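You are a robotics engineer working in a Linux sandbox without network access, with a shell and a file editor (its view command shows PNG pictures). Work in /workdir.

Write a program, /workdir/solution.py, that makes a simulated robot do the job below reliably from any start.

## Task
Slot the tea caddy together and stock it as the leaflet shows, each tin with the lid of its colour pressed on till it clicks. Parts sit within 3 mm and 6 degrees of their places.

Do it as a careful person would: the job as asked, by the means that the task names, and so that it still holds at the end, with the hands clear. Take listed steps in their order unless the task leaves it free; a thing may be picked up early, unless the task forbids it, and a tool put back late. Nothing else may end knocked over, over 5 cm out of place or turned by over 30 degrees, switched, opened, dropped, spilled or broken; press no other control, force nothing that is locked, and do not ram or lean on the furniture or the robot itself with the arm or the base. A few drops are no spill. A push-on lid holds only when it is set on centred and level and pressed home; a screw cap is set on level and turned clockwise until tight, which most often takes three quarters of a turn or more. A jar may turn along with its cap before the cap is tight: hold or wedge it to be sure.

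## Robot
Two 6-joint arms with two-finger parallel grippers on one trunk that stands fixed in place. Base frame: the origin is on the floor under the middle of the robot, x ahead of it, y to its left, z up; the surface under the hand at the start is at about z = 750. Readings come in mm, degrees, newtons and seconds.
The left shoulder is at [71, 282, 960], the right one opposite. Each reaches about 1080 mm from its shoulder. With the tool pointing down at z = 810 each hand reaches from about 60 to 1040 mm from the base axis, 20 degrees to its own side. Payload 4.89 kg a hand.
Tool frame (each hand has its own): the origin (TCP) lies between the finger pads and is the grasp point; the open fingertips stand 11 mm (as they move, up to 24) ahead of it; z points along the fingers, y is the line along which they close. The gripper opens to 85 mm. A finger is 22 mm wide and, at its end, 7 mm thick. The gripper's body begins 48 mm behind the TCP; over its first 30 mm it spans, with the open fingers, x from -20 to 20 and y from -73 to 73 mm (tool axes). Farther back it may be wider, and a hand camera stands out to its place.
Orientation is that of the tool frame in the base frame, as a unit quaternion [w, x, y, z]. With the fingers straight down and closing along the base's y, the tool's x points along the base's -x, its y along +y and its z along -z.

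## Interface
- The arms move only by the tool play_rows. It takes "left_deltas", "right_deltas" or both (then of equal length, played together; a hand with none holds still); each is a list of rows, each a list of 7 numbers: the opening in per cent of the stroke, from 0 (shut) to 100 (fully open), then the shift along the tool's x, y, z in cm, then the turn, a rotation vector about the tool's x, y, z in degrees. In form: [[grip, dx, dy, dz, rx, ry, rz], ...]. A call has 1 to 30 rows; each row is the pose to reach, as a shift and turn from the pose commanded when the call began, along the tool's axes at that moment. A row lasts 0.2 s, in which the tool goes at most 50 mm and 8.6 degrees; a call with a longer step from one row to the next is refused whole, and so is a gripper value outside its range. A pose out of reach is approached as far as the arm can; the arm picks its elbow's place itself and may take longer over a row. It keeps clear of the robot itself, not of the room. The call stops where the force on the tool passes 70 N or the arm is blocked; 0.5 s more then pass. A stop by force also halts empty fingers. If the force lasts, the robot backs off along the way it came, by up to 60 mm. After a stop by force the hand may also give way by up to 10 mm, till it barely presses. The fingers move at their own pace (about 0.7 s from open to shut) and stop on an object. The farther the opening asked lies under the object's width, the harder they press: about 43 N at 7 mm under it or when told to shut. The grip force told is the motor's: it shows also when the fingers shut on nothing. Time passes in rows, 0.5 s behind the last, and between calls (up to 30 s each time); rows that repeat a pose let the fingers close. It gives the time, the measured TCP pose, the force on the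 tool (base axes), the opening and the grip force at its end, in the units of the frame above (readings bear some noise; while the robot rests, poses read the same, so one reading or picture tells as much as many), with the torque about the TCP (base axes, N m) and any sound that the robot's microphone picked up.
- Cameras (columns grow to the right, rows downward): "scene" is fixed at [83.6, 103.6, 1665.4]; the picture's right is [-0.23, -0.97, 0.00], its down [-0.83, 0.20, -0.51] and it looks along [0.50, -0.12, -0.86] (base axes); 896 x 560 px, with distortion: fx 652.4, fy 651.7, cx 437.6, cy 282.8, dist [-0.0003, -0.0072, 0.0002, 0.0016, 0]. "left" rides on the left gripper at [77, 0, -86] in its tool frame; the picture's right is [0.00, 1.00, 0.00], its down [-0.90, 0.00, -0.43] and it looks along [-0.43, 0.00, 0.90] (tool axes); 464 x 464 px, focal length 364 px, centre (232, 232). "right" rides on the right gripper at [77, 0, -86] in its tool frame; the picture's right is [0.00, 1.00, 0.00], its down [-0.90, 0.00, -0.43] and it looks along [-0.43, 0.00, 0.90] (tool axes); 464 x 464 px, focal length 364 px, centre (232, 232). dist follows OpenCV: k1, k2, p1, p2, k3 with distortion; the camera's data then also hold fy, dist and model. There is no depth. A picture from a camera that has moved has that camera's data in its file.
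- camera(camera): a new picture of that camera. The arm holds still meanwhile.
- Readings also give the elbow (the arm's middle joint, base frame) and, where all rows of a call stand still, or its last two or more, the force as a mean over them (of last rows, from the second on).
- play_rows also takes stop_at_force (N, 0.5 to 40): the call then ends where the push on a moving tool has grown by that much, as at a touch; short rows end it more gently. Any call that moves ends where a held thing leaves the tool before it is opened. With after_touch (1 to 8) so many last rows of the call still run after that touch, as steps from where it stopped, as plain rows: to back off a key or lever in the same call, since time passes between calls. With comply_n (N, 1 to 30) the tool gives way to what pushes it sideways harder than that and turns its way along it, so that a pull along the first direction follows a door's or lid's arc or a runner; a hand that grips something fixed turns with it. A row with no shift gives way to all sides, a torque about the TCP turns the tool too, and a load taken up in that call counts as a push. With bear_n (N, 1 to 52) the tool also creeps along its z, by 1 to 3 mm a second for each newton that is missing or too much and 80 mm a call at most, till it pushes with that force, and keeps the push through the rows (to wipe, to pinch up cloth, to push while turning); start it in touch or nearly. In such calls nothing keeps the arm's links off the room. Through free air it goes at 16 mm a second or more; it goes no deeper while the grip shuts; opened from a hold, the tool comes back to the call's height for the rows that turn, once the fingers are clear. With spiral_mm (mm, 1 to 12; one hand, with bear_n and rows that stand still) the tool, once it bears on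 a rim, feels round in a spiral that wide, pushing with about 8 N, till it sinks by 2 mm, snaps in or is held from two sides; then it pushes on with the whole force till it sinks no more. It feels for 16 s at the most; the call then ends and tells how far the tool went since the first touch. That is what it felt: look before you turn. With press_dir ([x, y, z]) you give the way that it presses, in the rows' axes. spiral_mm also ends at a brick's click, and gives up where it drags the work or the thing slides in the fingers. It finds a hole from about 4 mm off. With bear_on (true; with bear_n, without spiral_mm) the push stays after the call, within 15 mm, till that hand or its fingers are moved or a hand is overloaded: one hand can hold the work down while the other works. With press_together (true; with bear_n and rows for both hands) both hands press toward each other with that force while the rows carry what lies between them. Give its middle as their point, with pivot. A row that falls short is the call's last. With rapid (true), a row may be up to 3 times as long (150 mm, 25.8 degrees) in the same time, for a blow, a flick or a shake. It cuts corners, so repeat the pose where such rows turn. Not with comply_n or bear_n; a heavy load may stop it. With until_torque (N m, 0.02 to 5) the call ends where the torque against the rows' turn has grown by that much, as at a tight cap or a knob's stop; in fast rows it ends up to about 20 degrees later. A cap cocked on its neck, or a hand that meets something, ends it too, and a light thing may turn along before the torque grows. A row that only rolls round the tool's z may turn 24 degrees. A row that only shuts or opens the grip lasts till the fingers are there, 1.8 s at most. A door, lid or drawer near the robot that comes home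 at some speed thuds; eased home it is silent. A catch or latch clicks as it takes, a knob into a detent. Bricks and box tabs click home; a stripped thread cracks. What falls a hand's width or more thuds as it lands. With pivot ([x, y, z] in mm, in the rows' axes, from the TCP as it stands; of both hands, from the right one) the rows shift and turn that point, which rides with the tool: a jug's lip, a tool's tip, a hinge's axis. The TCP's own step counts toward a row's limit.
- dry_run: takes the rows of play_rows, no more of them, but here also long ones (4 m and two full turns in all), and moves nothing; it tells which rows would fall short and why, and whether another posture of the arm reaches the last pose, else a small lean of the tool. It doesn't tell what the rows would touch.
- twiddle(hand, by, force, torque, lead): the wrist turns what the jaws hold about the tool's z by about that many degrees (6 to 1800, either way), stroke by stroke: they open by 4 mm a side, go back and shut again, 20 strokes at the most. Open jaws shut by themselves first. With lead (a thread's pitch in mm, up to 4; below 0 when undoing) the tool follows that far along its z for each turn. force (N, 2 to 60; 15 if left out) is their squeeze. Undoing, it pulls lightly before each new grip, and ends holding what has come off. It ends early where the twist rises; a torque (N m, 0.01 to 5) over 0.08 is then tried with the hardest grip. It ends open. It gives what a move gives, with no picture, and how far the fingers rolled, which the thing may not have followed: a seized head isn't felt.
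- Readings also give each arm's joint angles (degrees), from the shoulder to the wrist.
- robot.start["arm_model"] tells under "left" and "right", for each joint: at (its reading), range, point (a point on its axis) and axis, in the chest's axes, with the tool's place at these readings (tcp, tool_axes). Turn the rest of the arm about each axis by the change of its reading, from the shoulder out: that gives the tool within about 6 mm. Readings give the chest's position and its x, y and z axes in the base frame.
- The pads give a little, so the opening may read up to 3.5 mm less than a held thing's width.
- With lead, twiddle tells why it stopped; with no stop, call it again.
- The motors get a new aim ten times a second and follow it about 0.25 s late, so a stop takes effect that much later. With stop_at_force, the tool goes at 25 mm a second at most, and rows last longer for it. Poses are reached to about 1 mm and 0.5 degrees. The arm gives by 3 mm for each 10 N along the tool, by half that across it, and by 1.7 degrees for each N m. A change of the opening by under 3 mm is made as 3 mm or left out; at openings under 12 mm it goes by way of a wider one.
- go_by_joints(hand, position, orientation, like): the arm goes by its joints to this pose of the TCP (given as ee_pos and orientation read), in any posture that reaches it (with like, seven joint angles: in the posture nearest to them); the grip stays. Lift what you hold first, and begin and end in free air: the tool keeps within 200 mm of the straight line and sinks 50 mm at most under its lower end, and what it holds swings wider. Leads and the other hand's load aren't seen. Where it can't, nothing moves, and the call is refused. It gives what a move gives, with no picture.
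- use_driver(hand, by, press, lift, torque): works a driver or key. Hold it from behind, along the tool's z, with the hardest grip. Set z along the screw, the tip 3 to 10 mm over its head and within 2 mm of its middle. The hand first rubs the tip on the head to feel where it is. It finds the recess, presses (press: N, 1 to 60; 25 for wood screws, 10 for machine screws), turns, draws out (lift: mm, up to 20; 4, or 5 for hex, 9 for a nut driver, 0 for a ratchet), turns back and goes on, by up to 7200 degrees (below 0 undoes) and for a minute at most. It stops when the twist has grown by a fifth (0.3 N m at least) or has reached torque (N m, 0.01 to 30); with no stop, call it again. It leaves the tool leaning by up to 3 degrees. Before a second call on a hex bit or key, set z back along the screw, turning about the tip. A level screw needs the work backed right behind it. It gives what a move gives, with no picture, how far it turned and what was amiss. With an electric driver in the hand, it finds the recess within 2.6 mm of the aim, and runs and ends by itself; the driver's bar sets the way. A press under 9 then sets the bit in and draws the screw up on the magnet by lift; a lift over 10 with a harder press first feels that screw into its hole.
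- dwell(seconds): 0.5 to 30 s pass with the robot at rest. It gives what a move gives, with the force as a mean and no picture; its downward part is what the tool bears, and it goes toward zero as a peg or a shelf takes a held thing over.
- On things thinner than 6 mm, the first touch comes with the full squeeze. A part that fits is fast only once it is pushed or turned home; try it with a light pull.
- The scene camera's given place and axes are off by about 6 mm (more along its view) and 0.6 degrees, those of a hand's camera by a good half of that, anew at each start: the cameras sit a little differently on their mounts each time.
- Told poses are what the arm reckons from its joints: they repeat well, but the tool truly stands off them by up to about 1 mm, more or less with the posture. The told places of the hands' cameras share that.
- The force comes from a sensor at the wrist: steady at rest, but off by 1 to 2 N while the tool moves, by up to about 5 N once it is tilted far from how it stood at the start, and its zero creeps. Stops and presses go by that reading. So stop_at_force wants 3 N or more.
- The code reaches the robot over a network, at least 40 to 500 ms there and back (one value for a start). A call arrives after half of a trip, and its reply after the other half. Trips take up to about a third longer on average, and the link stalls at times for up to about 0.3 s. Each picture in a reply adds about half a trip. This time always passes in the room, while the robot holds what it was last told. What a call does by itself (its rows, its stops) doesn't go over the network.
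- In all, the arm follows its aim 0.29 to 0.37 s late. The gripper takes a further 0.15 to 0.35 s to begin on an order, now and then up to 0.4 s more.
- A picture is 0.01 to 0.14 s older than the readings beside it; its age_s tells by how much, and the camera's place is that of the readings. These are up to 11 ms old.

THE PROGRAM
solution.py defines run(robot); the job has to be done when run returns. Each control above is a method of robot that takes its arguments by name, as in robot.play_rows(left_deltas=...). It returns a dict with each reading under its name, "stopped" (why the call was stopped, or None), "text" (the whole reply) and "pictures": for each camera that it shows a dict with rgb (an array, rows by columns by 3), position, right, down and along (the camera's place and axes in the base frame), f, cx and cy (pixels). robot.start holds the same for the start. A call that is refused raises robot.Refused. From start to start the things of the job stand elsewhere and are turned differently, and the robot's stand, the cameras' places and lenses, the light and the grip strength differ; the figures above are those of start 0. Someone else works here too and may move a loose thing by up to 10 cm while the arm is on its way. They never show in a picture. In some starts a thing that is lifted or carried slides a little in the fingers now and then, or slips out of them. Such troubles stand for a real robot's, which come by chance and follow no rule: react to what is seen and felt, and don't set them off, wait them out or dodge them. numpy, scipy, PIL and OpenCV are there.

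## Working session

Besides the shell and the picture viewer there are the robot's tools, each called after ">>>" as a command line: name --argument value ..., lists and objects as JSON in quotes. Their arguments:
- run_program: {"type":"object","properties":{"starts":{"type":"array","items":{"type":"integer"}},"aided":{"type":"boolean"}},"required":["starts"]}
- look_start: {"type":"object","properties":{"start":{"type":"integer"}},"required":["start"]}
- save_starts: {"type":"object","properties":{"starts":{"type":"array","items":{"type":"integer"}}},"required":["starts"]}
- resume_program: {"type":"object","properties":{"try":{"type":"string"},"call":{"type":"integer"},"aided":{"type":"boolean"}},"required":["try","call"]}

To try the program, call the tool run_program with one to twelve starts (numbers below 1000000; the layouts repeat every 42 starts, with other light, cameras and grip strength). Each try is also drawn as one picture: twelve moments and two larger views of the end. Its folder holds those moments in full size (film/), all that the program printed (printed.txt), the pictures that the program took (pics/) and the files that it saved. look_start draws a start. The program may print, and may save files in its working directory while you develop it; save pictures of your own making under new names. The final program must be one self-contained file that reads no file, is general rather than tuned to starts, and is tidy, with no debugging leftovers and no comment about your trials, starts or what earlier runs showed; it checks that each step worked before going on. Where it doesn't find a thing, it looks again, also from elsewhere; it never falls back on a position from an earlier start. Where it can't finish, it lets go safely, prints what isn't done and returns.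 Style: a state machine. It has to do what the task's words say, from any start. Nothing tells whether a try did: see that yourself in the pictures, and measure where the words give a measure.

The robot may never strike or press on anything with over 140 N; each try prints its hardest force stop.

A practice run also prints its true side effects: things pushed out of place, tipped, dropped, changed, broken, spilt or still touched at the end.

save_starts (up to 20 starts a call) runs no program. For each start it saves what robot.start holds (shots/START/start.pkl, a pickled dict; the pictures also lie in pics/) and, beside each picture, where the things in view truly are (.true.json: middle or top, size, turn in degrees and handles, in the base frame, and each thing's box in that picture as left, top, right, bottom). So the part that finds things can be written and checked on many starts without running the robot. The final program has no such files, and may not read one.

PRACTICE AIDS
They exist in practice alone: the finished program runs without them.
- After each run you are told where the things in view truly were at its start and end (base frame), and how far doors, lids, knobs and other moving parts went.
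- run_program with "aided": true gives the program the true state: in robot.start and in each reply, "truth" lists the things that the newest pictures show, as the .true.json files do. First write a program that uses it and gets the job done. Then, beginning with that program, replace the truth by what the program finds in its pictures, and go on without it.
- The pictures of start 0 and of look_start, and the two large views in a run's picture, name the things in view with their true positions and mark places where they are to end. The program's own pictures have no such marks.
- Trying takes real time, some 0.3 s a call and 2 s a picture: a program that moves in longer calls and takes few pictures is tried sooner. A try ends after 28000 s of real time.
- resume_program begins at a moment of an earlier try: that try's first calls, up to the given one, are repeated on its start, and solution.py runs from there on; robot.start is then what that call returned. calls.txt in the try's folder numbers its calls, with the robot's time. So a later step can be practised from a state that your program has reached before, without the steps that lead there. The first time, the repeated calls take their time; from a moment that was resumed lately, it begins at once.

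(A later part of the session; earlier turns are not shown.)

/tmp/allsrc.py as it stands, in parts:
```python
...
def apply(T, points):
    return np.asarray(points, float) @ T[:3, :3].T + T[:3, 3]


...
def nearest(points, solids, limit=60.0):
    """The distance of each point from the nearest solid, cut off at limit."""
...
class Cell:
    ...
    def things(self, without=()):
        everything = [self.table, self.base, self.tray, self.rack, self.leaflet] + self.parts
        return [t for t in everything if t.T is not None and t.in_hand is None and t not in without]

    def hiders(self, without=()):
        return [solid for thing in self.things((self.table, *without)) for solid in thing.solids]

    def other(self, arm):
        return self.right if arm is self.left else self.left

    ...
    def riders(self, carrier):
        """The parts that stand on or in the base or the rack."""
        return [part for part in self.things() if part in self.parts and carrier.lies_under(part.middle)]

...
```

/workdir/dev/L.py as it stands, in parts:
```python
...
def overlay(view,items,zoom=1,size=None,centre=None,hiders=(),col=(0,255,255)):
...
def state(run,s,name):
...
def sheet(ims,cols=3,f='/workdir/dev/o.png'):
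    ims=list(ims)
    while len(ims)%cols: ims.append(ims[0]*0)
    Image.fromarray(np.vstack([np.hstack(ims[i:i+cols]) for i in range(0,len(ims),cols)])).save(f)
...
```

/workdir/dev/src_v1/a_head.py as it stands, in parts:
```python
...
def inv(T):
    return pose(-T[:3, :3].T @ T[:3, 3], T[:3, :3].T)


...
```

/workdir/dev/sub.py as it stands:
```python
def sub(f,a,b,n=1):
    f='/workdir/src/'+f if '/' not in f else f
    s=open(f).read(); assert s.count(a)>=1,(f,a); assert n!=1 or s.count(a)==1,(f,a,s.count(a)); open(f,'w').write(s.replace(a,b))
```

```bash
cd /workdir; cat src/h_cell.py; cat dev/hook.py dev/hook_wall.py dev/L.py dev/t60.py dev/sum.py
```

```text
# ---------------------------------------------------------------- the robot among its things

SLIDING = (5, 5, 8)


def upright(T):
    return T[2, 2] > 0.8


class Thing:
    """A part or a fixture: what it is, where it was last seen and, while it is held, how it sits in the hand."""

    def __init__(self, name, shape, T=None, colour=None):
        self.name, self.shape, self.T, self.colour = name, shape, T, colour
        self.in_hand, self.width, self.lost_at, self.seen = None, None, None, True

    @property
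    def solids(self):
        return [] if self.T is None else self.shape.at(self.T)

    @property
    def middle(self):
        return self.solids[0].T[:3, 3]

    def lies_under(self, point):
        return self.solids[0].distance(point * (1, 1, 0) + self.middle[2] * Z) < 0.1


class Cell:
    """Both arms and all that is known of the room round them."""

    def __init__(self, robot):
        self.robot, self.readings = robot, dict(robot.start)
        self.arms = [Arm(robot, hand, self.readings) for hand in HANDS]
        self.left, self.right = self.arms
        self.table = Thing("table", TABLE)
        self.base = Thing("base", BASE)
        self.tray = Thing("tray", TRAY)
        self.rack = Thing("rack", RACK)
        self.leaflet = Thing("leaflet", LEAFLET)
        self.parts = []
        self.unexplored = [box((260, -1500, 0), (1800, 1500, TABLE_Z + 220))]

    def things(self, without=()):
        everything = [self.table, self.base, self.tray, self.rack, self.leaflet] + self.parts
        return [t for t in everything if t.T is not None and t.in_hand is None and t not in without]

    def hiders(self, without=()):
        return [solid for thing in self.things((self.table, *without)) for solid in thing.solids]

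    def other(self, arm):
        return self.right if arm is self.left else self.left

    def room(self, without=()):
        """All that stands still and must not be touched."""
        wall = [] if self.table.T is None else [ROOM_WALL.moved(self.table.T)]
        return ROBOT_BODY + wall + self.unexplored + [solid for thing in self.things(without) for solid in thing.solids]

    def go(self, arm, goal, grip=None):
        """Takes a free way to goal, parking the other arm first, and elsewhere if it is still in the way."""
        other, room = self.other(arm), self.room()

        def way_past(T):
            return arm.route(goal, room + other.solids(T)) if arm.keeps_off(goal, other.solids(T), -ARM_MARGIN / 2) else None

        if self.table.T is not None and not other.parked:
            self.park(other)
        way = way_past(other.aim)
        if way is None and self.table.T is not None and arm.route(goal, room):
            self.park(other, lambda T: arm.keeps_off(goal, other.solids(T), 20) and way_past(T))
            way = way_past(other.aim)
        if way is None:
            raise NoWay(f"the {arm.hand} arm finds no free way")
        arm.parked = False
        arm.move(*way, grip=grip)

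    def park(self, arm, suits=lambda T: True):
        """Draws an arm back to its own side."""
        room = self.room()
        for goal in arm.perches():
            way = arm.keeps_off(goal, room, 15) and suits(goal) and arm.route(goal, room + self.other(arm).solids())
            if way:
                arm.move(*way)
                break
        arm.parked = True

    def vantages(self, arm, target, distance, without=(), leans=(-25, -10, 5, 20, 35), unlike=(), spread=30.0,
                 toward=None, size=15.0):
        """Tool poses, the handiest first, from which the hand's camera has the target in clear sight.

        The line of sight differs by about spread from those of the views in unlike and is near the direction toward."""
        mount = nudged(CAMERA_MOUNT, arm.mount)
        poses, costs = [], []
        for yaw, lean, scale, aside in itertools.product(range(0, 360, 15), leans, (1.0, 1.25), (0, 14)):
            axes = hand_down(yaw, lean)
            sight = axes @ turn(Y * aside) @ mount[:3, 2]
            T = pose(target - sight * distance * scale - axes @ mount[:3, 3], axes)
            gap, angle = apart(arm.aim, T)
            cost = gap / 200 + angle / 45 + 8 * (scale - 1) + aside / 20 + abs(lean) / 60
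            cost += sum(max(0, spread - angle_between(sight, target - view.eye)) / 3 for view in unlike)
            costs.append(cost + (0 if toward is None else angle_between(sight, toward) / 3))
            poses.append(T)
        poses, costs = np.array(poses), np.array(costs)
        other, hiders = self.other(arm), self.hiders(without)
        room = self.room() + (other.solids() if other.parked else [] if self.table.T is None else other.solids(next(other.perches())))
        spare = arm.arm_clearance(poses, room)
        marks = target + size * np.array([X, -X, Y, -Y, 0 * Z])
        for i in np.flatnonzero(spare > 0):
            eye = apply(poses[i], mount[:3, 3])
            costs[i] += 12 * np.any([solid.hides(eye, marks) for solid in hiders] + [marks[:, 0] > np.inf], 0).mean()
        for i in costs.argsort():
            if spare[i] > 0 and arm.keeps_off(poses[i], room):
                yield poses[i]

    def look(self, arm, target, distance, **options):
        """A view of the target from this hand's camera."""
        for T in itertools.islice(self.vantages(arm, np.asarray(target, float), distance, **options), 12):
            try:
                self.go(arm, T)
                in_the_way = distance > 350 and arm.load is None and arm.opening < 50
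                if in_the_way and arm.hand_clearance(T, hand_points(STROKE), self.room())[0] > 15:
                    arm.set_grip(STROKE)
                return arm.picture()
            except NoWay:
                continue
        raise NoWay(f"the {arm.hand} hand finds no place to look from")

    def calibrate(self, arm):
        """Fits the camera's mount, and the base's pose with it, to views of the base from several sides."""
        views = []
        for bearing, slant, x, y in ((0, 0, 90, 0), (0, 0, -90, 0), (-90, 30, 60, 0), (0, 30, 0, 60), (90, 30, -60, 0),
                                     (180, 30, 0, -60)):
            toward = self.base.T[:3, :3] @ turn(Z * bearing) @ turn(-Y * slant) @ -Z
            views.append(self.look(arm, apply(self.base.T, (x, y, BASE_TOP)), 300, without=[self.base], toward=toward,
                                   leans=(-25, 5)))
        first = arm is self.left
        slack, hiders, fits = (8, 8, 3, 0.1, 0.1, 3) if first else (2, 2, 1.5, 0.1, 0.1, 0.2), self.hiders([self.base]), []
        for depth in (0, -6, 6):
            arm.mount = np.r_[0, 0, depth, 0, 0, 0.0]
            T, outline_support = refine(BASE, self.base.T, views, slack, hiders, (12, 8, 5, 3, 2, 1.5), arm)
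            _, support = refine(GROOVED_BASE, T, views, np.zeros(6), hiders, (1.5,))
            fits.append((T, (support + outline_support) / 2, arm.mount))
        T, support, arm.mount = max(fits, key=merit_of)
        gap, angle = apart(T, self.base.T)
        if support < 0.55 or not first and (gap > 5 or angle > 0.8):
            arm.mount = np.zeros(6)
            raise Trouble(f"the {arm.hand} camera does not bear out the base")
        if first:
            self.base.T = T
        else:
            shift = self.base.T[:3, 3] - T[:3, 3]
            arm.shift, arm.aim = arm.shift + shift, shifted(arm.aim, shift)
        arm.calibrated = True
        return views

    def balance(self, arm, views):
        """Notes how warm the tray's grey looks to this hand's camera."""
        x, y = np.meshgrid(np.arange(-122, 123, 5.0), np.arange(-112, 138, 5.0))
        points, samples = apply(self.tray.T, np.stack([x, y, TRAY_TOP + 0 * x], -1).reshape(-1, 3)), []
        for view in views:
            uv = view.project(points[view.sees(points, self.hiders([self.tray]))])
            samples += list(lookup(view.warmth, uv)[lookup(view.hsv, uv)[:, 1] < 0.2])
        if len(samples) < 100:
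            raise Trouble(f"the {arm.hand} camera does not show the tray")
        arm.grey = float(np.median(samples))

    def platforms(self):
        return [thing.solids[0] for thing in (self.tray, self.base, self.rack)]

    def riders(self, carrier):
        """The parts that stand on or in the base or the rack."""
        return [part for part in self.things() if part in self.parts and carrier.lies_under(part.middle)]

    def walled(self, carrier):
        """The shape of the base or the rack together with the walls that stand in it, and all that may hide them."""
        walls = [part for part in self.riders(carrier) if part.shape in RACK_WALLS and part.seen and upright(part.T)]
        parts = [(carrier.shape, np.eye(4))] + [(wall.shape, inv(carrier.T) @ wall.T) for wall in walls]
        return joined(parts, 4), self.hiders([carrier] + walls)

    def shift(self, carrier, T):
        """Notes a new pose of the base or the rack; what stands on it goes along."""
        for part in self.riders(carrier):
            part.T = T @ inv(carrier.T) @ part.T
        carrier.T = T

    def follow(self, carrier, views):
        """Notes just where the views show the base or the rack. Returns False if they show that it is not there."""
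        shape, hiders = self.walled(carrier)
        if sum(len(shape.edges(carrier.T, view, hiders)[0]) for view in views) < 40:
            return True
        T, support = refine(shape, carrier.T, views, (1, 1, 0, 0, 0, 0.4), hiders, (4, 2.5, 1.5))
        if support > SURE:
            self.shift(carrier, T)
        return support > 0.55

    def relocate(self, arm, carrier):
        """Finds the base or the rack again after it has been moved."""
        shape, hiders = self.walled(carrier)
        if carrier is self.base and len(shape.solids) == 1:
            shape = GROOVED_BASE
        self.unexplored = [drum(260, 0, 130).moved(carrier.T)]
        views = []
        for _ in range(3):
            views.append(self.look(arm, carrier.middle, 440, without=[carrier], unlike=views, spread=20, toward=-Z))
        coarse = sweep(shape, carrier.T, views[:2], hiders, x=(114, 6), y=(114, 6), rz=(30, 2.5))
        fine = sweep(shape, coarse, views, hiders, x=(6, 1.5), y=(6, 1.5), rz=(2.4, 0.6))
        T, support = max((refine(shape, start, views, (5, 5, 0, 0, 0, 2), hiders, (4, 3, 2, 1.5))
                          for start in (carrier.T, coarse, fine)), key=merit_of)
        self.unexplored = []
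        if support < SEEN:
            raise Lost(f"the {carrier.name} is not to be found")
        self.shift(carrier, T)

    def has_moved(self, arm, carrier, views):
        """Keeps up with the base or the rack. Returns whether it had to be found in a new place."""
        before = carrier.T
        if self.follow(carrier, views):
            return False
        self.relocate(arm, carrier)
        return max(apart(before, carrier.T)) > 2

    def fit_from(self, thing, T, views, play=None):
        return fit_loose(thing.shape, thing.colour, T, views, self.hiders([thing]), play, expected=thing.T is not None)

    def fit(self, thing, views):
        """The pose of a thing near where it is thought to be, and how well the views bear it out."""
        found = self.fit_from(thing, thing.T, views)
        if found[1] < CLEAR:
            T = sweep(thing.shape, thing.T, views, self.hiders([thing]), x=(6, 1.5), y=(6, 1.5), z=(4.5, 1.5))
            found = max(found, self.fit_from(thing, T, views), key=merit_of)
        return self.grounded(thing, *found, views)

    def fit_level(self, thing, T, views, play=SLIDING):
        """Like fit, for a thing that has the height and the tilt of T and so much play round it."""
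        found = self.fit_from(thing, T, views, play)
        if found[1] < CLEAR:
            T = sweep(thing.shape, T, views, self.hiders([thing]), flat(T[:3, 3], heading(T[:3, 0])),
                      x=(1.5 * play[0], 1.5), y=(1.5 * play[1], 1.5))
            found = max(found, self.fit_from(thing, T, views, play), key=merit_of)
        return found

    def grounded(self, thing, T, merit, views):
        """The pose and merit of a loose thing, made to rest flat on the table or the tray if the views allow that."""
        up = T[:3, np.abs(T[2, :3]).argmax()]
        up = unit(Z - T[2, 2] * T[:3, 2]) if thing.shape.solids[0].cylinder and abs(T[2, 2]) < 0.5 else up * np.sign(up[2])
        level = pose(T[:3, 3], turn(unit(np.cross(up, Z)) * angle_between(up, Z)) @ T[:3, :3])
        rest = resting(thing.shape, level, self.platforms())[0]
        slotted = thing.shape in RACK_WALLS and upright(T)
        if slotted or apart(rest, level)[1] > 0.1 or abs(rest[2, 3] - level[2, 3]) > 5 or up[2] < 0.98:
            return T, merit
        found = self.fit_from(thing, rest, views, SLIDING)
        return found if found[1] > merit - 0.08 else (T, merit)

    def fit_held(self, thing, view):
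        """How the thing sits in the fingers now, as it may have slid in them; None if the view does not show it."""
        view.held, start, pads = [], view.tool @ thing.in_hand, view.tool @ pose(12 * Z)
        slack = (1.5, 1, 1.5, 1, 1.5, 0.3)
        T, support = refine(thing.shape, start, [view], slack, reaches=(5, 3, 2), about=pads)
        if support < 0.8:
            slid = sweep(thing.shape, start, [view], about=pads, x=(14, 1), z=(14, 1), ry=(20, 2))
            slid, better = refine(thing.shape, slid, [view], slack, reaches=(4, 3, 2), about=pads)
            if better > support + 0.12:
                T, support = slid, better
        view.held = thing.shape.at(T)
        slide = inv(pads) @ T @ inv(start) @ pads
        step = np.r_[slide[:3, 3], turn_of(slide)] * (1, 0, 1, 0, 1, 0)
        return inv(view.tool) @ stepped(start, step, pads) if support > SEEN else None

    def find(self, thing, views):
        """The likeliest pose of a part whose place is not known, and its merit."""
        wall, hiders = thing.shape in RACK_WALLS, self.hiders([self.tray])
        found = self.find_slotted(thing, views) if wall else self.find_standing(thing, views)
        if found[1] < CLEAR and thing.lost_at is not None and thing.shape is not CLIP:
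            alike = [solid for other in self.things() if other is self.base or other.shape in RACK_WALLS for solid in other.solids]
            found = max(found, find_fallen(thing.shape, thing.colour, thing.lost_at, views, self.table.T, self.platforms(),
                                           hiders, alike * wall), key=merit_of)
        if found[0] is None:
            return found
        return self.grounded(thing, *found, nearest_views(views, found[0][:3, 3] + 20 * Z, 5, hiders))

    def find_standing(self, thing, views):
        def search(*searched):
            return find_loose(thing.shape, thing.colour, views, self.table.T, self.platforms(), self.tray.solids[1:],
                              self.hiders(searched))

        found = search(self.tray)
        if found[1] < SEEN and thing.lost_at is not None:
            T, merit = search(self.tray, self.base, self.rack)
< truncated lines 290-328 >
...     continue
        raise NoWay(f"the {thing.name} cannot be looked at")


# ======== development only
import pickle, time, traceback, os, io
SHAPES = {k: v for k, v in globals().items() if isinstance(v, Shape)}
CLASSES = {c.__name__: c for c in (Job, Step, Cell, Thing, Arm, View, Solid, Grasp, Plan, Trouble, NoWay)}
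View.__getstate__ = lambda self: {k: v for k, v in self.__dict__.items() if k != 'clear'}
class Saver(pickle.Pickler):
    def persistent_id(self, o):
        if isinstance(o, Shape): return next(k for k, v in SHAPES.items() if v is o)
        if isinstance(o, type) and CLASSES.get(o.__name__) is o: return o.__name__
        if o is ROBOT: return 'robot'
class Loader(pickle.Unpickler):
    def persistent_load(self, k): return ROBOT if k == 'robot' else SHAPES.get(k) or CLASSES[k]
LOG = []
def log(*a): LOG.append(' '.join(str(x) for x in a))
def r1(v): return np.round(np.asarray(v, float), 1).tolist()
class Counter:
    def __init__(self, robot): self.robot, self.start, self.Refused, self.n, self.pics = robot, robot.start, robot.Refused, 0, 0
    def __getattr__(self, name):
        def call(**kw):
            self.n += 1; self.pics += name == 'camera'
            r = getattr(self.robot, name)(**kw)
            if r.get('stopped') and "row's line" not in r['stopped'] or 'spiral_mm' in kw: log('   STOP', self.n, r['stopped'], [l[:150] for l in r['text'].split('\n') if 'spiral' in l or 'felt' in l])
            if name != 'camera': open('trace.txt', 'a').write(f"#{self.n} {name} {[(k, v) for k, v in kw.items() if 'deltas' not in k]}\n" + '\n'.join(l for l in r.get('text', '').split('\n') if not re.match(r'(left|right)_(joint|elbow|orient|moment)|chest', l)) + '\n')
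            for h in re.findall(r"heard: (.*)", r.get('text', '')): log('   heard', self.n, h)
            return r
        return call
def spy(cls, name, show):
    f = getattr(cls, name)
    def g(*a, **k):
        pre = show(*a, **k); r = f(*a, **k); m = pre(r)
        if m: log('  ', name, *m)
        return r
    setattr(cls, name, g)
def _fit(c, t, vs):
    return lambda r: (t.name, len(vs), round(r[1], 2), r1(apart(r[0], t.T)))
spy(Cell, 'fit_level', lambda c, t, T, vs, play=None: lambda r: (len(vs), round(r[1], 2), r1(apart(r[0], T))))
spy(Cell, 'balance', lambda c, a, vs: lambda r: (a.hand, round(a.grey, 3)))
def _follow(c, t, vs):
    T = t.T
    return lambda r: (not r or apart(T, t.T)[0] > .8) and (t.name, r, r1(apart(T, t.T)))
def _held(c, t, v):
    def f(r):
        if r is None: return ('NONE',)
        p = pose(12 * Z); D = inv(p) @ r @ inv(t.in_hand) @ p
        return r1([D[0, 3], D[2, 3], turn_of(D)[1]]),
    return f
spy(Cell, 'fit', _fit); spy(Cell, 'follow', _follow); spy(Cell, 'fit_held', _held)
spy(Cell, 'find', lambda c, t, vs: lambda r: (t.name, len(vs), round(r[1], 2), r[0] is not None and (r1(apply(inv(c.table.T), r[0][:3, 3])), round(angle_between(r[0][:3, 2], Z)))))
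spy(Cell, 'amiss', lambda c, ps, vs: lambda r: [p.name for p in r])
spy(Cell, 'relocate', lambda c, a, t: (lambda T: lambda r: (t.name, r1(apart(T, t.T))))(t.T))
spy(Cell, 'calibrate', lambda c, a: lambda r: (a.hand, r1(a.mount), r1(a.shift)))
spy(Arm, 'feel', lambda a, *g, force, step: lambda r: (r or force > 8) and (force, r, r1(a.tool[2, 3] - (JOB.destination @ inv(a.load.in_hand) if a.load else g[-1])[2, 3]), r1(a.force)))
_sc = slot_contrast
def slot_contrast(*a):
    r = _sc(*a); log('   slot', r and round(r, 3)); return r
_bs = busyness
def busyness(*a):
    r = _bs(*a); log('   busy', r and round(r, 1)); return r
RESUME = None
STOP_AT = None
SAVE_AT = ('sight', 'choose', 'carry', 'check', 'recover', 'find_stock', 'review', 'finish')
def _guard(f):
    def g(self, state):
        def h():
            try: return state()
            except ValueError: log(traceback.format_exc()[-700:]); print('VALUEERROR'); raise
        return f(self, h)
    return g
Job.advance = _guard(Job.advance)
def run(robot):
    global ROBOT, JOB
    ROBOT = Counter(robot); odd = []
    if RESUME:
        job, name, ROBOT.n = Loader(open(RESUME, 'rb')).load(); state = getattr(job, name)
        for p in job.cell.parts: p.__dict__.setdefault('lost_at', None)
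        if 'PATCH' in globals(): state = PATCH(job) or state
    else:
        job = Job(ROBOT); state = job.find_caddy
    JOB = job
    try:
        while state:
            name = state.__name__
            job.cell.readings.pop('pictures', None)
            if name in SAVE_AT or name == STOP_AT:
                if not isinstance(job.trouble, (str, type(None))): job.trouble = str(job.trouble)
                Saver(open(f'state_{ROBOT.n:03d}_{name}.pkl', 'wb')).dump((job, name, ROBOT.n))
            if name == STOP_AT: break
            if name in ('sight', 'survey', 'recover', 'press', 'slide', 'replan', 'put_back', 'review', 'finish', 'find_caddy'):
                log(name, job.thing and job.thing.name, f'call {ROBOT.n} pic {ROBOT.pics} t {job.cell.readings["clock"]:.0f}', job.trouble if name in ('recover', 'survey') else '')
                if name not in ('sight', 'slide', 'review', 'finish') and ROBOT.n > 25: odd.append(f'{name}@{ROBOT.n}')
            if 'BEFORE' in globals(): state = BEFORE(job, name) or state
            state = job.advance(state)
            if name == 'choose' and job.plan: log('   plan', job.plan.arm.hand, 'final' if job.final else 'STOPOVER', round(job.plan.cost, 1), 'lean', round(angle_between((job.thing.T @ job.plan.grasp.tool)[:3, 2], -Z)), 'open', job.plan.opening)
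            if name == 'check' and job.final and job.thing.T is not None: log('   error', r1(job.step.error(job.thing.T)), job.step.done)
            open('log.txt', 'w').write('\n'.join(LOG) + '\n')
    except Exception:
        print(traceback.format_exc()[-900:])
    print(ROBOT.n, 'calls', *odd[:14])

FELL = {}
def BEFORE(job, name):
    if name == 'sight' and job.thing.shape is CLIP: return job.finish
    if name == 'carry' and job.thing.shape in RACK_WALLS and job.origin[2, 2] > .99 and job.thing not in FELL:
        rng = np.random.default_rng(int(job.cell.base.T[0, 3]) * 10 + len(FELL)); FELL[job.thing] = 1
        if rng.random() < CHANCE:
            arm = job.arm; off = (rng.uniform(-6, 6), rng.choice([-1, 1]) * rng.uniform(3, 9), 14 + rng.uniform(8, 35), rng.uniform(-3, 3), rng.uniform(-3, 3), rng.uniform(-3, 3))
            log('drop', job.thing.name, r1(off))
            try:
                arm.move(nudged(job.origin, off) @ inv(job.thing.in_hand), step=20)
            except Trouble: return
            arm.set_grip(14); arm.play([shifted(arm.aim, 35 * Z), shifted(arm.aim, 70 * Z)]); arm.set_grip(0)
            job.trouble = 'dropped'
            return job.recover
import glob,pickle,json,sys,types,time
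src=''.join(open(f).read() for f in sorted(glob.glob('/workdir/src/[a-z]_*.py')))
open('/tmp/allsrc.py','w').write(src)
exec(compile(src,'/tmp/allsrc.py','exec'))
from grid import grid
from PIL import Image
np.set_printoptions(suppress=True,precision=2,linewidth=170)
U=np.array([.7071,-.7071,0]);V=np.array([.7071,.7071,0])
def rundir(n): return glob.glob(f'/workdir/runs/{int(n):03d}_*')[0]
def fake(hand='left'): return types.SimpleNamespace(mount=np.zeros(6),calibrated=False,tool=None,opening=85,hand=hand,load=None)
def gam(im,g=.65): return (255*(im/255.)**g).astype(np.uint8)
def overlay(view,items,zoom=1,size=None,centre=None,hiders=(),col=(0,255,255)):
    im=cv2.resize(gam(view.rgb),None,fx=zoom,fy=zoom,interpolation=cv2.INTER_CUBIC)
    for shape,T in items:
        p,w=shape.edges(T,view,hiders)
        for u in view.project(apply(T,p)):
            x,y=((u+.5)*zoom-.5).round().astype(int)
            im[max(y,0):y+1+(zoom>1.9),max(x,0):x+1+(zoom>1.9)]=col
    if size:
        c=(view.project(items[0][1][:3,3] if centre is None else centre)*zoom).astype(int)
        im=cv2.getRectSubPix(im,(size,size),(float(c[0]),float(c[1])))
    return im
def ruled(view,o,ex,ey,w,h,s,step=5):
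    a,b=np.meshgrid((np.arange(w)-w/2)*s,(np.arange(h)-h/2)*s)
    uv=view.project(np.asarray(o,float)+a[...,None]*ex+b[...,None]*ey).astype(np.float32)
    im=gam(cv2.remap(view.rgb,uv,None,cv2.INTER_CUBIC))
    for k in range(-600,601,step):
        x=int(round(w/2+k/s));y=int(round(h/2+k/s))
        cv2.line(im,(x,h-8),(x,h),(255,255,0),1);cv2.putText(im,str(k),(x-8,h-12),0,.3,(255,255,0))
        cv2.line(im,(0,y),(8,y),(255,255,0),1);cv2.putText(im,str(k),(10,y+3),0,.3,(255,255,0))
        for j in range(-600,601,step): cv2.circle(im,(x,int(round(h/2+j/s))),0,(0,255,255),1)
    return im
def shot(s):
    d=pickle.load(open(f'/workdir/shots/{s}/start.pkl','rb'))
    t=json.load(open(f'/workdir/shots/{s}/pics/000_scene.true.json'))['things']
    vs={'scene':View(d['pictures']['scene'])}
    for h in HANDS:
        a=fake(h);w,x,y,z=d[h+'_orientation'];a.tool=pose(d[h+'_ee_pos'],Rotation.from_quat([x,y,z,w]).as_matrix());vs[h]=View(d['pictures'][h],a)
    return d,t,vs
class Mock:
    Refused=RuntimeError
    def __init__(self,s):
        self.start=pickle.load(open(f'/workdir/shots/{s}/start.pkl','rb'));self.r={k:v for k,v in self.start.items() if k!='pictures'};self.calls=0
        self.T={h:pose(self.r[h+'_ee_pos'],Rotation.from_quat(np.roll(self.r[h+'_orientation'],-1)).as_matrix()) for h in HANDS}
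    def play_rows(self,left_deltas=None,right_deltas=None,**o):
        h='left' if left_deltas else 'right';rows=left_deltas or right_deltas;r=np.array(rows[-1]);self.calls+=1
        self.T[h]=nudged(self.T[h],np.r_[r[1:4]*10,r[4:]]);self.r['clock']+=.2*len(rows)+.8
        self.r[h+'_ee_pos']=self.T[h][:3,3];self.r[h+'_orientation']=np.roll(Rotation.from_matrix(self.T[h][:3,:3]).as_quat(),1);self.r[h+'_opening']=r[0]*.85
        return dict(self.r,stopped=None,text='')
    def camera(self,camera):
        p=dict(self.start['pictures'][camera])
        if camera!='scene':
            C=self.T[camera]@CAMERA_MOUNT;p.update(position=C[:3,3],right=C[:3,0],down=C[:3,1],along=C[:3,2])
        return dict(pictures={camera:p})
def load(run,s):
    d=pickle.load(open(f'/workdir/runs/{int(run):03d}_start{s}/log.pkl','rb'));a=fake();a.mount=d['mount'];a.calibrated=True;vs=[]
    for rgb,told,focal,centre,op in d['views']:
        a.opening=op;v=View(dict(rgb=rgb,position=told[:3,3],right=told[:3,0],down=told[:3,1],along=told[:3,2],f=focal[0],cx=centre[0]+.5,cy=centre[1]+.5),a);vs.append(v)
    d['truth']=json.load(open(f'/workdir/shots/{s%42}/pics/000_scene.true.json'))['things']
    return d,a,vs
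def state(run,s,name):
    import io
    f=name if '/' in name else glob.glob(f'/workdir/runs/{int(run):03d}_start{s}/state_{name}*')[0]
    SH={k:v for k,v in globals().items() if isinstance(v,Shape)}
    class Ld(pickle.Unpickler):
        def persistent_load(self,k): return None if k=='robot' else SH.get(k) or globals()[k]
    j=Ld(open(f,'rb')).load()[0]
    for p in j.cell.parts: p.__dict__.setdefault('lost_at',None);p.__dict__.setdefault('seen',True)
    for a in j.cell.arms: a.__dict__.setdefault('barred',[]);a.__dict__.setdefault('grey',None)
    for p in j.steps: p.__dict__.setdefault('leeway',1.7)
    for v in j.views: v.__dict__.setdefault('held',[])
    return j
def pic(run,s,n,cell):
    f=sorted(glob.glob(f'/workdir/runs/{int(run):03d}_start{s}/pics/*.png'));f=[x for x in f if not x.split('/')[-1].startswith('000')][n]
    j=json.load(open(f[:-4]+'.json'));j['rgb']=np.array(Image.open(f));a=cell.left if 'left' in f else cell.right
    j['position']=np.array(j['position'])+a.shift
    return View(j,a)
def picn(run,s,n,cell):
    f=glob.glob(f'/workdir/runs/{int(run):03d}_start{s}/pics/{n:03d}_*.png')[0]
    j=json.load(open(f[:-4]+'.json'));j['rgb']=np.array(Image.open(f));a=cell.left if 'left' in f else cell.right
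    j['position']=np.array(j['position'])+a.shift
    return View(j,a)
def calls(run,s,lo=0,hi=9999):
    return [(int(x.split('/')[-1][:3]),x.split('/')[-1][4]) for x in sorted(glob.glob(f'/workdir/runs/{int(run):03d}_start{s}/pics/*.png')) if lo<=int(x.split('/')[-1][:3])<=hi]
def sheet(ims,cols=3,f='/workdir/dev/o.png'):
    ims=list(ims)
    while len(ims)%cols: ims.append(ims[0]*0)
    Image.fromarray(np.vstack([np.hstack(ims[i:i+cols]) for i in range(0,len(ims),cols)])).save(f)
def snaps(view,shape,T,hid,zoom=3,size=700,centre=None,reach=2.5):
    im=cv2.resize(gam(view.rgb),None,fx=zoom,fy=zoom,interpolation=cv2.INTER_CUBIC)
    p,w=shape.edges(T,view,hid);uv,n=project_edges(view,T,p,w);o,wt=view.snap(uv,n,reach)
    for u,k,d,q in zip(uv,n,o,wt):
        a=tuple(((u+.5)*zoom-.5).round().astype(int));b=tuple(((u+k*d+.5)*zoom-.5).round().astype(int))
        col=(255,0,255) if q<=.15 else (0,255,0) if abs(d)<.9 else (255,0,0)
        cv2.line(im,a,b,col,1);cv2.circle(im,a,1,col,-1)
    c=view.project(T[:3,3] if centre is None else centre)*zoom
    return cv2.getRectSubPix(im,(size,size),(float(c[0]),float(c[1])))
from L import *
j=state(25,14,sorted(glob.glob('/workdir/runs/025_start14/state_*find_stock*'))[1]);c=j.cell
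p=next(p for p in c.parts if p.T is None);t=time.time();T,m=c.find(p,j.views);p.T=T
print(p.name,round(m,2),p.middle,round(heading(T[:3,0])),angle_between(T[:3,2],Z),round(time.time()-t,1))
c.unexplored=[];step=next(s for s in j.steps if s.thing is p)
for k in range(3):
    pl=Planner(c,p);t=time.time();r=pl.plan(KINDS[p.shape].grasps,[step.aim]);f=r is not None;r=r or pl.stopover(step.aim)
    if not r: print('none',time.time()-t);break
    tool=p.T@r.turn@r.grasp.twist@r.grasp.tool
    print(f,r.arm.hand,round(r.cost,1),'w',r.grasp.width,r.opening,r.grasp.tool[:3,3],'z',tool[:3,2],'->',apply(inv(c.table.T),r.target[:3,3]),round(angle_between(r.target[:3,2],Z)),round(time.time()-t,1))
    p.T=r.target
    if f: break
import sys,glob,re
run=int(sys.argv[1])
for d in sorted(glob.glob(f'/workdir/runs/{run:03d}_start*')):
    if len(sys.argv)>2 and d.split('start')[1] not in sys.argv[2:]: continue
    out=[];cur='';worst=0;so=0;low=1
    for l in open(d+'/log.txt').read().split('\n'):
        if l.startswith('sight'): cur=l[6:l.index(' call')]
        m=re.match(r'   error \[([-\d.]+), ([-\d.]+), ([-\d.]+)\] (\w+)',l)
        if m and m[4]=='True': worst=max(worst,float(m[1]))
        if m and m[4]=='False': out.append(f'{cur} off {m[1]},{m[2]},{m[3]}')
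        so+='STOPOVER' in l
        m=re.match(r'(recover|survey|press|replan|put_back) (.*) call (\d+) pic \d+ t \d+ ?(.*)',l)
        if m and int(m[3])>25: out.append(f"{m[1]}@{m[3]} {m[4] or m[2]}".replace('the ','').replace(' out of fingers','').replace(' is not to be found','?'))
        if 'STOP ' in l and 'left the tool' not in l: out.append(cur+(' grope' if 'None [' in l else l[7:90]))
        if l.startswith('   relocate') or 'thud' in l or l.startswith('   amiss'): out.append(l.strip())
        m=re.match(r'   find (.*) (\d+) ([\d.]+) (.*)',l)
        if m and cur: out.append(f'[{m[3]} {m[4][-4:-1]}]')
    print(d.split('/')[-1],f'worst {worst} stopovers {so}:','; '.join(out)[:1500])
```

```bash
cd /workdir; sed -n 283,332p src/h_cell.py
```

```text
        def search(*searched):
            return find_loose(thing.shape, thing.colour, views, self.table.T, self.platforms(), self.tray.solids[1:],
                              self.hiders(searched))

        found = search(self.tray)
        if found[1] < SEEN and thing.lost_at is not None:
            T, merit = search(self.tray, self.base, self.rack)
            found = (T, merit) if merit > SURE else found
        return found

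    def find_slotted(self, wall, views):
        slots = [self.rack.T @ rack_slot(i) for i in range(len(RACK_WALLS))]
        slots += [self.base.T @ place for shape, place in WALL_PLACES if shape is wall.shape]
        taken = [part.T[:3, 3] for part in self.things() if part.shape in RACK_WALLS]
        found = [(None, 0.0)]
        for slot in slots:
            if all(np.linalg.norm(slot[:3, 3] - place) > 12 for place in taken):
                T = sweep(wall.shape, slot, views, self.hiders(), x=(40, 2), rx=(8, 2))
                found.append(fit_loose(wall.shape, wall.colour, T, views, self.hiders()))
        return max(found, key=merit_of)

    def amiss(self, parts, views):
        """Those of the parts whose places the views show without them."""
        def missing(part):
            hiders, skin = self.hiders([part]), apply(part.T, part.shape.skin)
            showing = [view for view in views if view.sees(skin, hiders).mean() > 0.6]
            return showing and colour_share(part.shape, part.T, part.colour, showing, hiders, True) < 0.2

        return [part for part in parts if missing(part)]

    def inspect(self, arm, thing, unlike=()):
        """A close and slanted view of a thing: of a flat one from the side of a face, of a lying one from an end."""
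        solid = thing.solids[0]
        across = solid.T[:3, 1] if upright(solid.T) else solid.T[:3, 2]
        eye = unlike[-1].eye if unlike else arm.shoulder
        across = across * np.sign(across @ (thing.middle - eye)) * (-1 if unlike else 1)
        if not solid.cylinder and upright(solid.T):
            toward = 0.5 * across - Z
        else:
            toward = 0.9 * across - Z if abs(solid.T[2, 2]) < 0.8 else None
        for scale in (1.0, 1.5):
            try:
                return self.look(arm, thing.middle + 0.5 * solid.half[2] * Z, scale * (190 + solid.half.max()), without=[thing],
                                 toward=toward, unlike=unlike, size=0.6 * min(solid.half[0], 25))
            except NoWay:
                continue
        raise NoWay(f"the {thing.name} cannot be looked at")

camera() reply has only pictures (no readings). ee_pos readings have a constant per-start offset (~1.3mm left) vs told camera -> work in the camera-told frame (tool = told @ inv(MOUNT)).
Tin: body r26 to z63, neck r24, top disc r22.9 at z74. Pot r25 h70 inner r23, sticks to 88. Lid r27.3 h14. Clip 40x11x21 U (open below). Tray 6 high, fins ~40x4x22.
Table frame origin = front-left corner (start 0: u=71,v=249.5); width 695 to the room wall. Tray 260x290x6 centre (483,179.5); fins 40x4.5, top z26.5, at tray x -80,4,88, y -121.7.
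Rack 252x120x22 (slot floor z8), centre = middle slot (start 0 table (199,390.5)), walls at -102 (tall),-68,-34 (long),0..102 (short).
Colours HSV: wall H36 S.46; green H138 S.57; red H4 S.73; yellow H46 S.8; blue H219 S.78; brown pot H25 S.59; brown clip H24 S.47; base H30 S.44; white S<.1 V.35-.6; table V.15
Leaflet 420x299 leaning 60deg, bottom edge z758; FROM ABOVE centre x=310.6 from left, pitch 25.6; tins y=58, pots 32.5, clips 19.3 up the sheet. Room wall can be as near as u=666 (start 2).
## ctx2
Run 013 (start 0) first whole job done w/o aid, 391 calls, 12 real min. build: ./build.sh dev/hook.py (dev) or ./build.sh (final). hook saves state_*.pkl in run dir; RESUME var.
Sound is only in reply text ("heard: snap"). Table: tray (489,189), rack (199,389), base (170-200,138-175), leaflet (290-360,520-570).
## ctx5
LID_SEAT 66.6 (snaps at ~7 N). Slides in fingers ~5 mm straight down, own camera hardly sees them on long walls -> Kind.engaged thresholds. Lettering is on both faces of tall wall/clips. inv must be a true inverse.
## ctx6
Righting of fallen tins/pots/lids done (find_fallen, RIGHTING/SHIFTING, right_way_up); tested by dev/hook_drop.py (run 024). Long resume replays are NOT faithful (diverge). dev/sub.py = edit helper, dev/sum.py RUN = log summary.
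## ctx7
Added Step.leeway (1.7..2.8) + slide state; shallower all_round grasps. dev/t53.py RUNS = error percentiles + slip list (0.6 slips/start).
```

```bash
cd /workdir; diff dev/src_v6/i_plan.py src/i_plan.py | tail -70; python dev/sum.py 27; ls runs/027_start31 runs/027_start20 | head -120
```

```text
>         grasp = pinch(apply(pivot, depth / 2 * Z), pivot[:3, :3], 5, abs(x) / 20 + abs(lean) / 10 + abs(pitch) / 2)
>         grasps.append(grasp._replace(twist=pivot @ pose(axes=turn(X * pitch)) @ inv(pivot),
>                                      slack=depth * abs(np.tan(np.radians(pitch)))))
>     return grasps
> 
> 
> def edge_grasps(wall):
>     """Grasps across a fallen wall from its top edge to its bottom edge, if the fingers open that far."""
>     end, _, middle = wall.solids[0].half
>     places = (0, 30, -30, end - 26, 26 - end, end - 6, 6 - end) if 2 * middle < STROKE else ()
>     return [pinch((x, side * (depth - FINGER_HALF_WIDTH * abs(np.sin(np.radians(lean)))), middle),
>                   turn(X * 90 * side) @ hand_down(0, lean), 2 * middle, abs(x) / 10 + abs(lean) / 3 + 4 - depth)
>             for x, side, depth, lean in itertools.product(places, (1, -1), (4, 1.2), (0, 12, -12))]
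> 
> 
59,61c82,83
< # The fingers come askew to a standing clip and turn it square as they shut.
< TWISTING_GRASPS = [grasp._replace(twist=twist, cost=grasp.cost + abs(twist) / 5)
<                    for grasp in from_above(11, (4,), LEANS) for twist in (22, -22, 42, -42)]
---
> TWISTING_GRASPS = [Grasp(grasp.tool, grasp.width, grasp.cost + abs(yaw) / 5, flat((0, 0, 0), yaw), 40 * abs(np.sin(np.radians(yaw))))
>                    for grasp in from_above(11, (4,), LEANS) for yaw in (22, -22, 42, -42)]
63c85,86
< RIGHTING = {CLIP: SLANTED_GRASPS, **{shape: all_round_grasps(shape) for shape in (TIN, POT, LID)}}
---
> RIGHTING = {CLIP: SLANTED_GRASPS, **{shape: all_round_grasps(shape) for shape in (TIN, POT, LID)},
>             **{wall: scooping_grasps(wall) for wall in WALL_NAMES}}
64a88
>             **{wall: edge_grasps(wall) for wall in WALL_NAMES},
65a90,92
> # Places on the table at which a lying wall juts out over the edge with a top corner.
> BRINKS = np.array([flat(place, yaw + skew) for along in range(130, 560, 70) for skew in (25, -25)
>                    for place, yaw in (((along, 24, 0), 0), ((24, along, 0), -90))])
84a112
>         self.most_cant = 1.0 if thing.shape in RACK_WALLS else 0.6
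95c123
<         bounds[(spare <= 0) | (poses[:, 2, 2] > -0.3) | (cant > 0.6)] = np.inf
---
>         bounds[(spare <= 0) | (poses[:, 2, 2] > -0.3) | (cant > self.most_cant)] = np.inf
110c138
<         poses = T @ self.turns @ flat((0, 0, 0), grasp.twist) @ grasp.tool
---
>         poses = T @ self.turns @ grasp.twist @ grasp.tool
112c140
<         span = grasp.width + 2 * self.thing.shape.solids[0].half[0] * abs(np.sin(np.radians(grasp.twist)))
---
>         span = grasp.width + grasp.slack
163a192
>         stance = pose(axes=turn(X * 90 * lying)) @ pose(-shape.solids[0].T[:3, 3])
165,168c194,198
<             slots = [cell.rack.T @ rack_slot(i) for i in range(len(RACK_WALLS))]
<             walls = [part.T[:3, 3] for part in cell.things([self.thing]) if part.shape in RACK_WALLS]
<             gaps = [min([np.linalg.norm(slot[:3, 3] - wall) for wall in walls] + [90]) for slot in slots]
<             return [slot for slot, gap in zip(slots, gaps) if gap > max(max(gaps) - 5, 25)]
---
>             places = ([resting(shape, T @ stance, cell.platforms())[0] for T in cell.table.T @ BRINKS] if lying else
>                       [cell.rack.T @ rack_slot(i) for i in range(len(RACK_WALLS))])
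>             others = cell.hiders([self.thing] + [cell.rack] * (not lying))
>             gaps = [nearest(apply(T, shape.skin), others, 20.0 if lying else 85.0).min() for T in places]
>             return [T for T, gap in zip(places, gaps) if gap > max(max(gaps) - 5, 8)]
170d199
<         stance = pose(axes=turn(X * 90 * lying)) @ pose(-shape.solids[0].T[:3, 3])
188c217
<         if shape in RACK_WALLS:
---
>         if shape in RACK_WALLS and self.thing.T[2, 2] > 0.98:
190c219
<         if upright(self.thing.T):
---
>         if shape not in RACK_WALLS and upright(self.thing.T):
027_start14 worst 0 stopovers 7: survey@151 long wall?; [0.8  90]; tall wall grope
027_start20 worst 0 stopovers 8: survey@70 short wall?; [0.85  43]; recover@84 short wall slipped; replan@86 short wall; short wall grope; short wall grope; put_back@97 short wall; short wall grope; survey@110 short wall?; [0.86  91]; survey@141 short wall?; [0.86  90]; survey@150 short wall?; [0.84  91]; survey@158 short wall?; [0.84  90]; survey@166 short wall?; [0.84  90]; survey@174 short wall?; [0.83  90]; survey@182 short wall?; [0.88 , 3]; survey@213 short wall?; [0.85  91]; survey@227 short wall?; [0.95  90]; survey@358 short wall?; [0.84 , 0]; survey@401 long wall?; [0.81  90]; recover@472 long wall slipped
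027_start27 worst 0 stopovers 1: 
027_start31 worst 0 stopovers 0: survey@68 short wall?; [0.85  90]; recover@79 short wall cannot be got at; recover@84 short wall cannot be got at; recover@89 short wall cannot be got at; recover@94 short wall cannot be got at; recover@99 short wall cannot be got at; recover@104 short wall cannot be got at
runs/027_start20:
calls.txt
film
film.png
log.txt
pics
printed.txt
solution.py
state_034_find_stock.pkl
state_052_sight.pkl
state_058_choose.pkl
state_063_carry.pkl
state_068_sight.pkl
state_077_find_stock.pkl
state_077_sight.pkl
state_079_choose.pkl
state_084_recover.pkl
state_086_carry.pkl
state_097_carry.pkl
state_106_check.pkl
state_106_sight.pkl
state_117_find_stock.pkl
state_117_sight.pkl
state_122_choose.pkl
state_122_sight.pkl
state_125_choose.pkl
state_130_carry.pkl
state_137_check.pkl
state_139_sight.pkl
state_148_find_stock.pkl
state_148_sight.pkl
state_156_find_stock.pkl
state_156_sight.pkl
state_164_find_stock.pkl
state_164_sight.pkl
state_172_find_stock.pkl
state_172_sight.pkl
state_180_find_stock.pkl
state_180_sight.pkl
state_188_find_stock.pkl
state_188_sight.pkl
state_190_choose.pkl
state_195_carry.pkl
state_205_check.pkl
state_208_sight.pkl
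state_220_find_stock.pkl
state_220_sight.pkl
state_222_choose.pkl
state_222_sight.pkl
state_233_find_stock.pkl
state_233_sight.pkl
state_235_choose.pkl
state_240_carry.pkl
state_247_check.pkl
state_247_sight.pkl
state_249_choose.pkl
state_254_carry.pkl
state_261_check.pkl
state_261_sight.pkl
state_263_choose.pkl
state_268_carry.pkl
state_278_check.pkl
state_281_sight.pkl
state_286_choose.pkl
state_292_carry.pkl
state_301_check.pkl
state_301_sight.pkl
state_307_choose.pkl
state_313_carry.pkl
state_322_check.pkl
state_322_sight.pkl
state_324_choose.pkl
state_329_carry.pkl
state_339_check.pkl
state_341_sight.pkl
state_343_choose.pkl
state_348_carry.pkl
state_353_sight.pkl
state_365_find_stock.pkl
state_365_sight.pkl
state_367_choose.pkl
state_372_carry.pkl
state_382_check.pkl
state_384_sight.pkl
state_386_choose.pkl
state_391_carry.pkl
state_396_sight.pkl
state_412_find_stock.pkl
state_412_sight.pkl
state_418_choose.pkl
state_423_carry.pkl
state_430_check.pkl
state_430_sight.pkl
state_432_choose.pkl
state_437_carry.pkl
state_445_check.pkl
state_447_sight.pkl
state_449_choose.pkl
state_449_sight.pkl
state_451_choose.pkl
state_456_carry.pkl
state_463_check.pkl
state_465_sight.pkl
state_467_choose.pkl
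state_472_recover.pkl
state_474_sight.pkl
state_476_choose.pkl
state_481_carry.pkl
state_489_check.pkl
state_492_sight.pkl
state_494_choose.pkl
state_499_carry.pkl
state_507_check.pkl
state_509_sight.pkl
trace.txt

runs/027_start31:
calls.txt
film
film.png
```

```bash
cd /workdir/dev; python - <<'E'
from sub import sub
sub('i_plan.py','''            others = cell.hiders([self.thing] + [cell.rack] * (not lying))
            gaps = [nearest(apply(T, shape.skin), others, 20.0 if lying else 85.0).min() for T in places]
''','''            others = [solid for other in (cell.things([cell.table]) if lying else cell.riders(cell.rack))
                      if other is not self.thing for solid in other.solids]
            gaps = [nearest(apply(T, shape.skin), others, 20.0 if lying else 85.0).min() for T in places]
''')
E
cat sub.py
cat > t62.py <<'E'
from L import *
j=state(27,31,'079_recover');c=j.cell
print(j.thing.name,j.step.thing.name,j.thing is j.step.thing)
for p in c.parts[:7]:
    T=inv(c.rack.T)@p.T; print(p.name,p is j.step.thing,p is j.thing,T[:3,3],T[:3,0],T[:3,2])
print(inv(c.table.T)@c.rack.T, inv(c.table.T)@c.tray.T)
sheet([overlay(v,[(j.step.thing.shape,j.step.thing.T)],1.5) for v in j.views],2)
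E
python t62.py; grep -n "" ../runs/027_start31/log.txt | sed -n 20,75p
```

```text
def sub(f,a,b,n=1):
    f='/workdir/src/'+f if '/' not in f else f
    s=open(f).read(); assert s.count(a)>=1,(f,a); assert n!=1 or s.count(a)==1,(f,a,s.count(a)); open(f,'w').write(s.replace(a,b))
short wall short wall False
tall wall False False [-102.   -0.    8.] [0. 1. 0.] [-0.  0.  1.]
long wall False False [-68.  -0.   8.] [0. 1. 0.] [-0.  0.  1.]
long wall False False [-34.  -0.   8.] [0. 1. 0.] [-0.  0.  1.]
short wall False False [0. 0. 8.] [0. 1. 0.] [-0.  0.  1.]
short wall False False [34. -0.  8.] [0. 1. 0.] [-0.  0.  1.]
short wall False True [68.52 -0.02  8.11] [0. 1. 0.] [-0.03 -0.    1.  ]
short wall True False [130.2   -5.68  24.5 ] [-0.07 -1.   -0.  ] [-1.    0.07 -0.  ]
[[  1.     0.09   0.   199.95]
 [ -0.09   1.    -0.   387.82]
 [ -0.     0.     1.    -0.  ]
 [  0.     0.     0.     1.  ]] [[  1.     0.     0.   488.98]
 [ -0.     1.     0.   188.79]
 [  0.     0.     1.     0.  ]
 [  0.     0.     0.     1.  ]]
20:   fit short wall 1 0.86 [0.1, 0.2]
21:   plan left final 4.6 lean 0 open 16.0
22:   fit_level 1 0.93 [0.1, 0.1]
23:   fit short wall 2 0.91 [0.3, 0.5]
24:drop short wall [0.7, -3.0, 48.6, 2.6, 0.8, -2.4]
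25:sight short wall call 66 pic 26 t 129 
26:   fit short wall 1 0.21 [1.0, 0.6]
27:survey short wall call 68 pic 27 t 133 the short wall is not to be found
28:   find short wall 3 0.85 ([328.9, 370.6, 24.5], 90)
29:sight short wall call 75 pic 30 t 146 
30:   fit short wall 1 0.84 [0.1, 0.0]
31:sight short wall call 77 pic 31 t 166 
32:   fit short wall 1 0.87 [0.5, 1.8]
33:recover short wall call 79 pic 32 t 176 the short wall cannot be got at
34:sight short wall call 80 pic 32 t 178 
35:   fit short wall 1 0.83 [0.0, 0.0]
36:sight short wall call 82 pic 33 t 180 
37:   fit short wall 1 0.86 [0.1, 0.1]
38:recover short wall call 84 pic 34 t 189 the short wall cannot be got at
39:sight short wall call 85 pic 34 t 191 
40:   fit short wall 1 0.86 [0.1, 0.0]
41:sight short wall call 87 pic 35 t 193 
42:   fit short wall 1 0.83 [0.1, 0.0]
43:recover short wall call 89 pic 36 t 204 the short wall cannot be got at
44:sight short wall call 90 pic 36 t 207 
45:   fit short wall 1 0.86 [0.1, 0.0]
46:sight short wall call 92 pic 37 t 208 
47:   fit short wall 1 0.85 [0.2, 0.0]
48:recover short wall call 94 pic 38 t 218 the short wall cannot be got at
49:sight short wall call 95 pic 38 t 220 
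50:   fit short wall 1 0.84 [0.1, 0.0]
51:sight short wall call 97 pic 39 t 222 
52:   fit short wall 1 0.88 [0.2, 0.2]
53:recover short wall call 99 pic 40 t 232 the short wall cannot be got at
54:sight short wall call 100 pic 40 t 234 
55:   fit short wall 1 0.84 [0.1, 0.0]
56:sight short wall call 102 pic 41 t 236 
57:   fit short wall 1 0.87 [0.2, 0.1]
58:recover short wall call 104 pic 42 t 247 the short wall cannot be got at
59:finish short wall call 105 pic 42 t 249 
```

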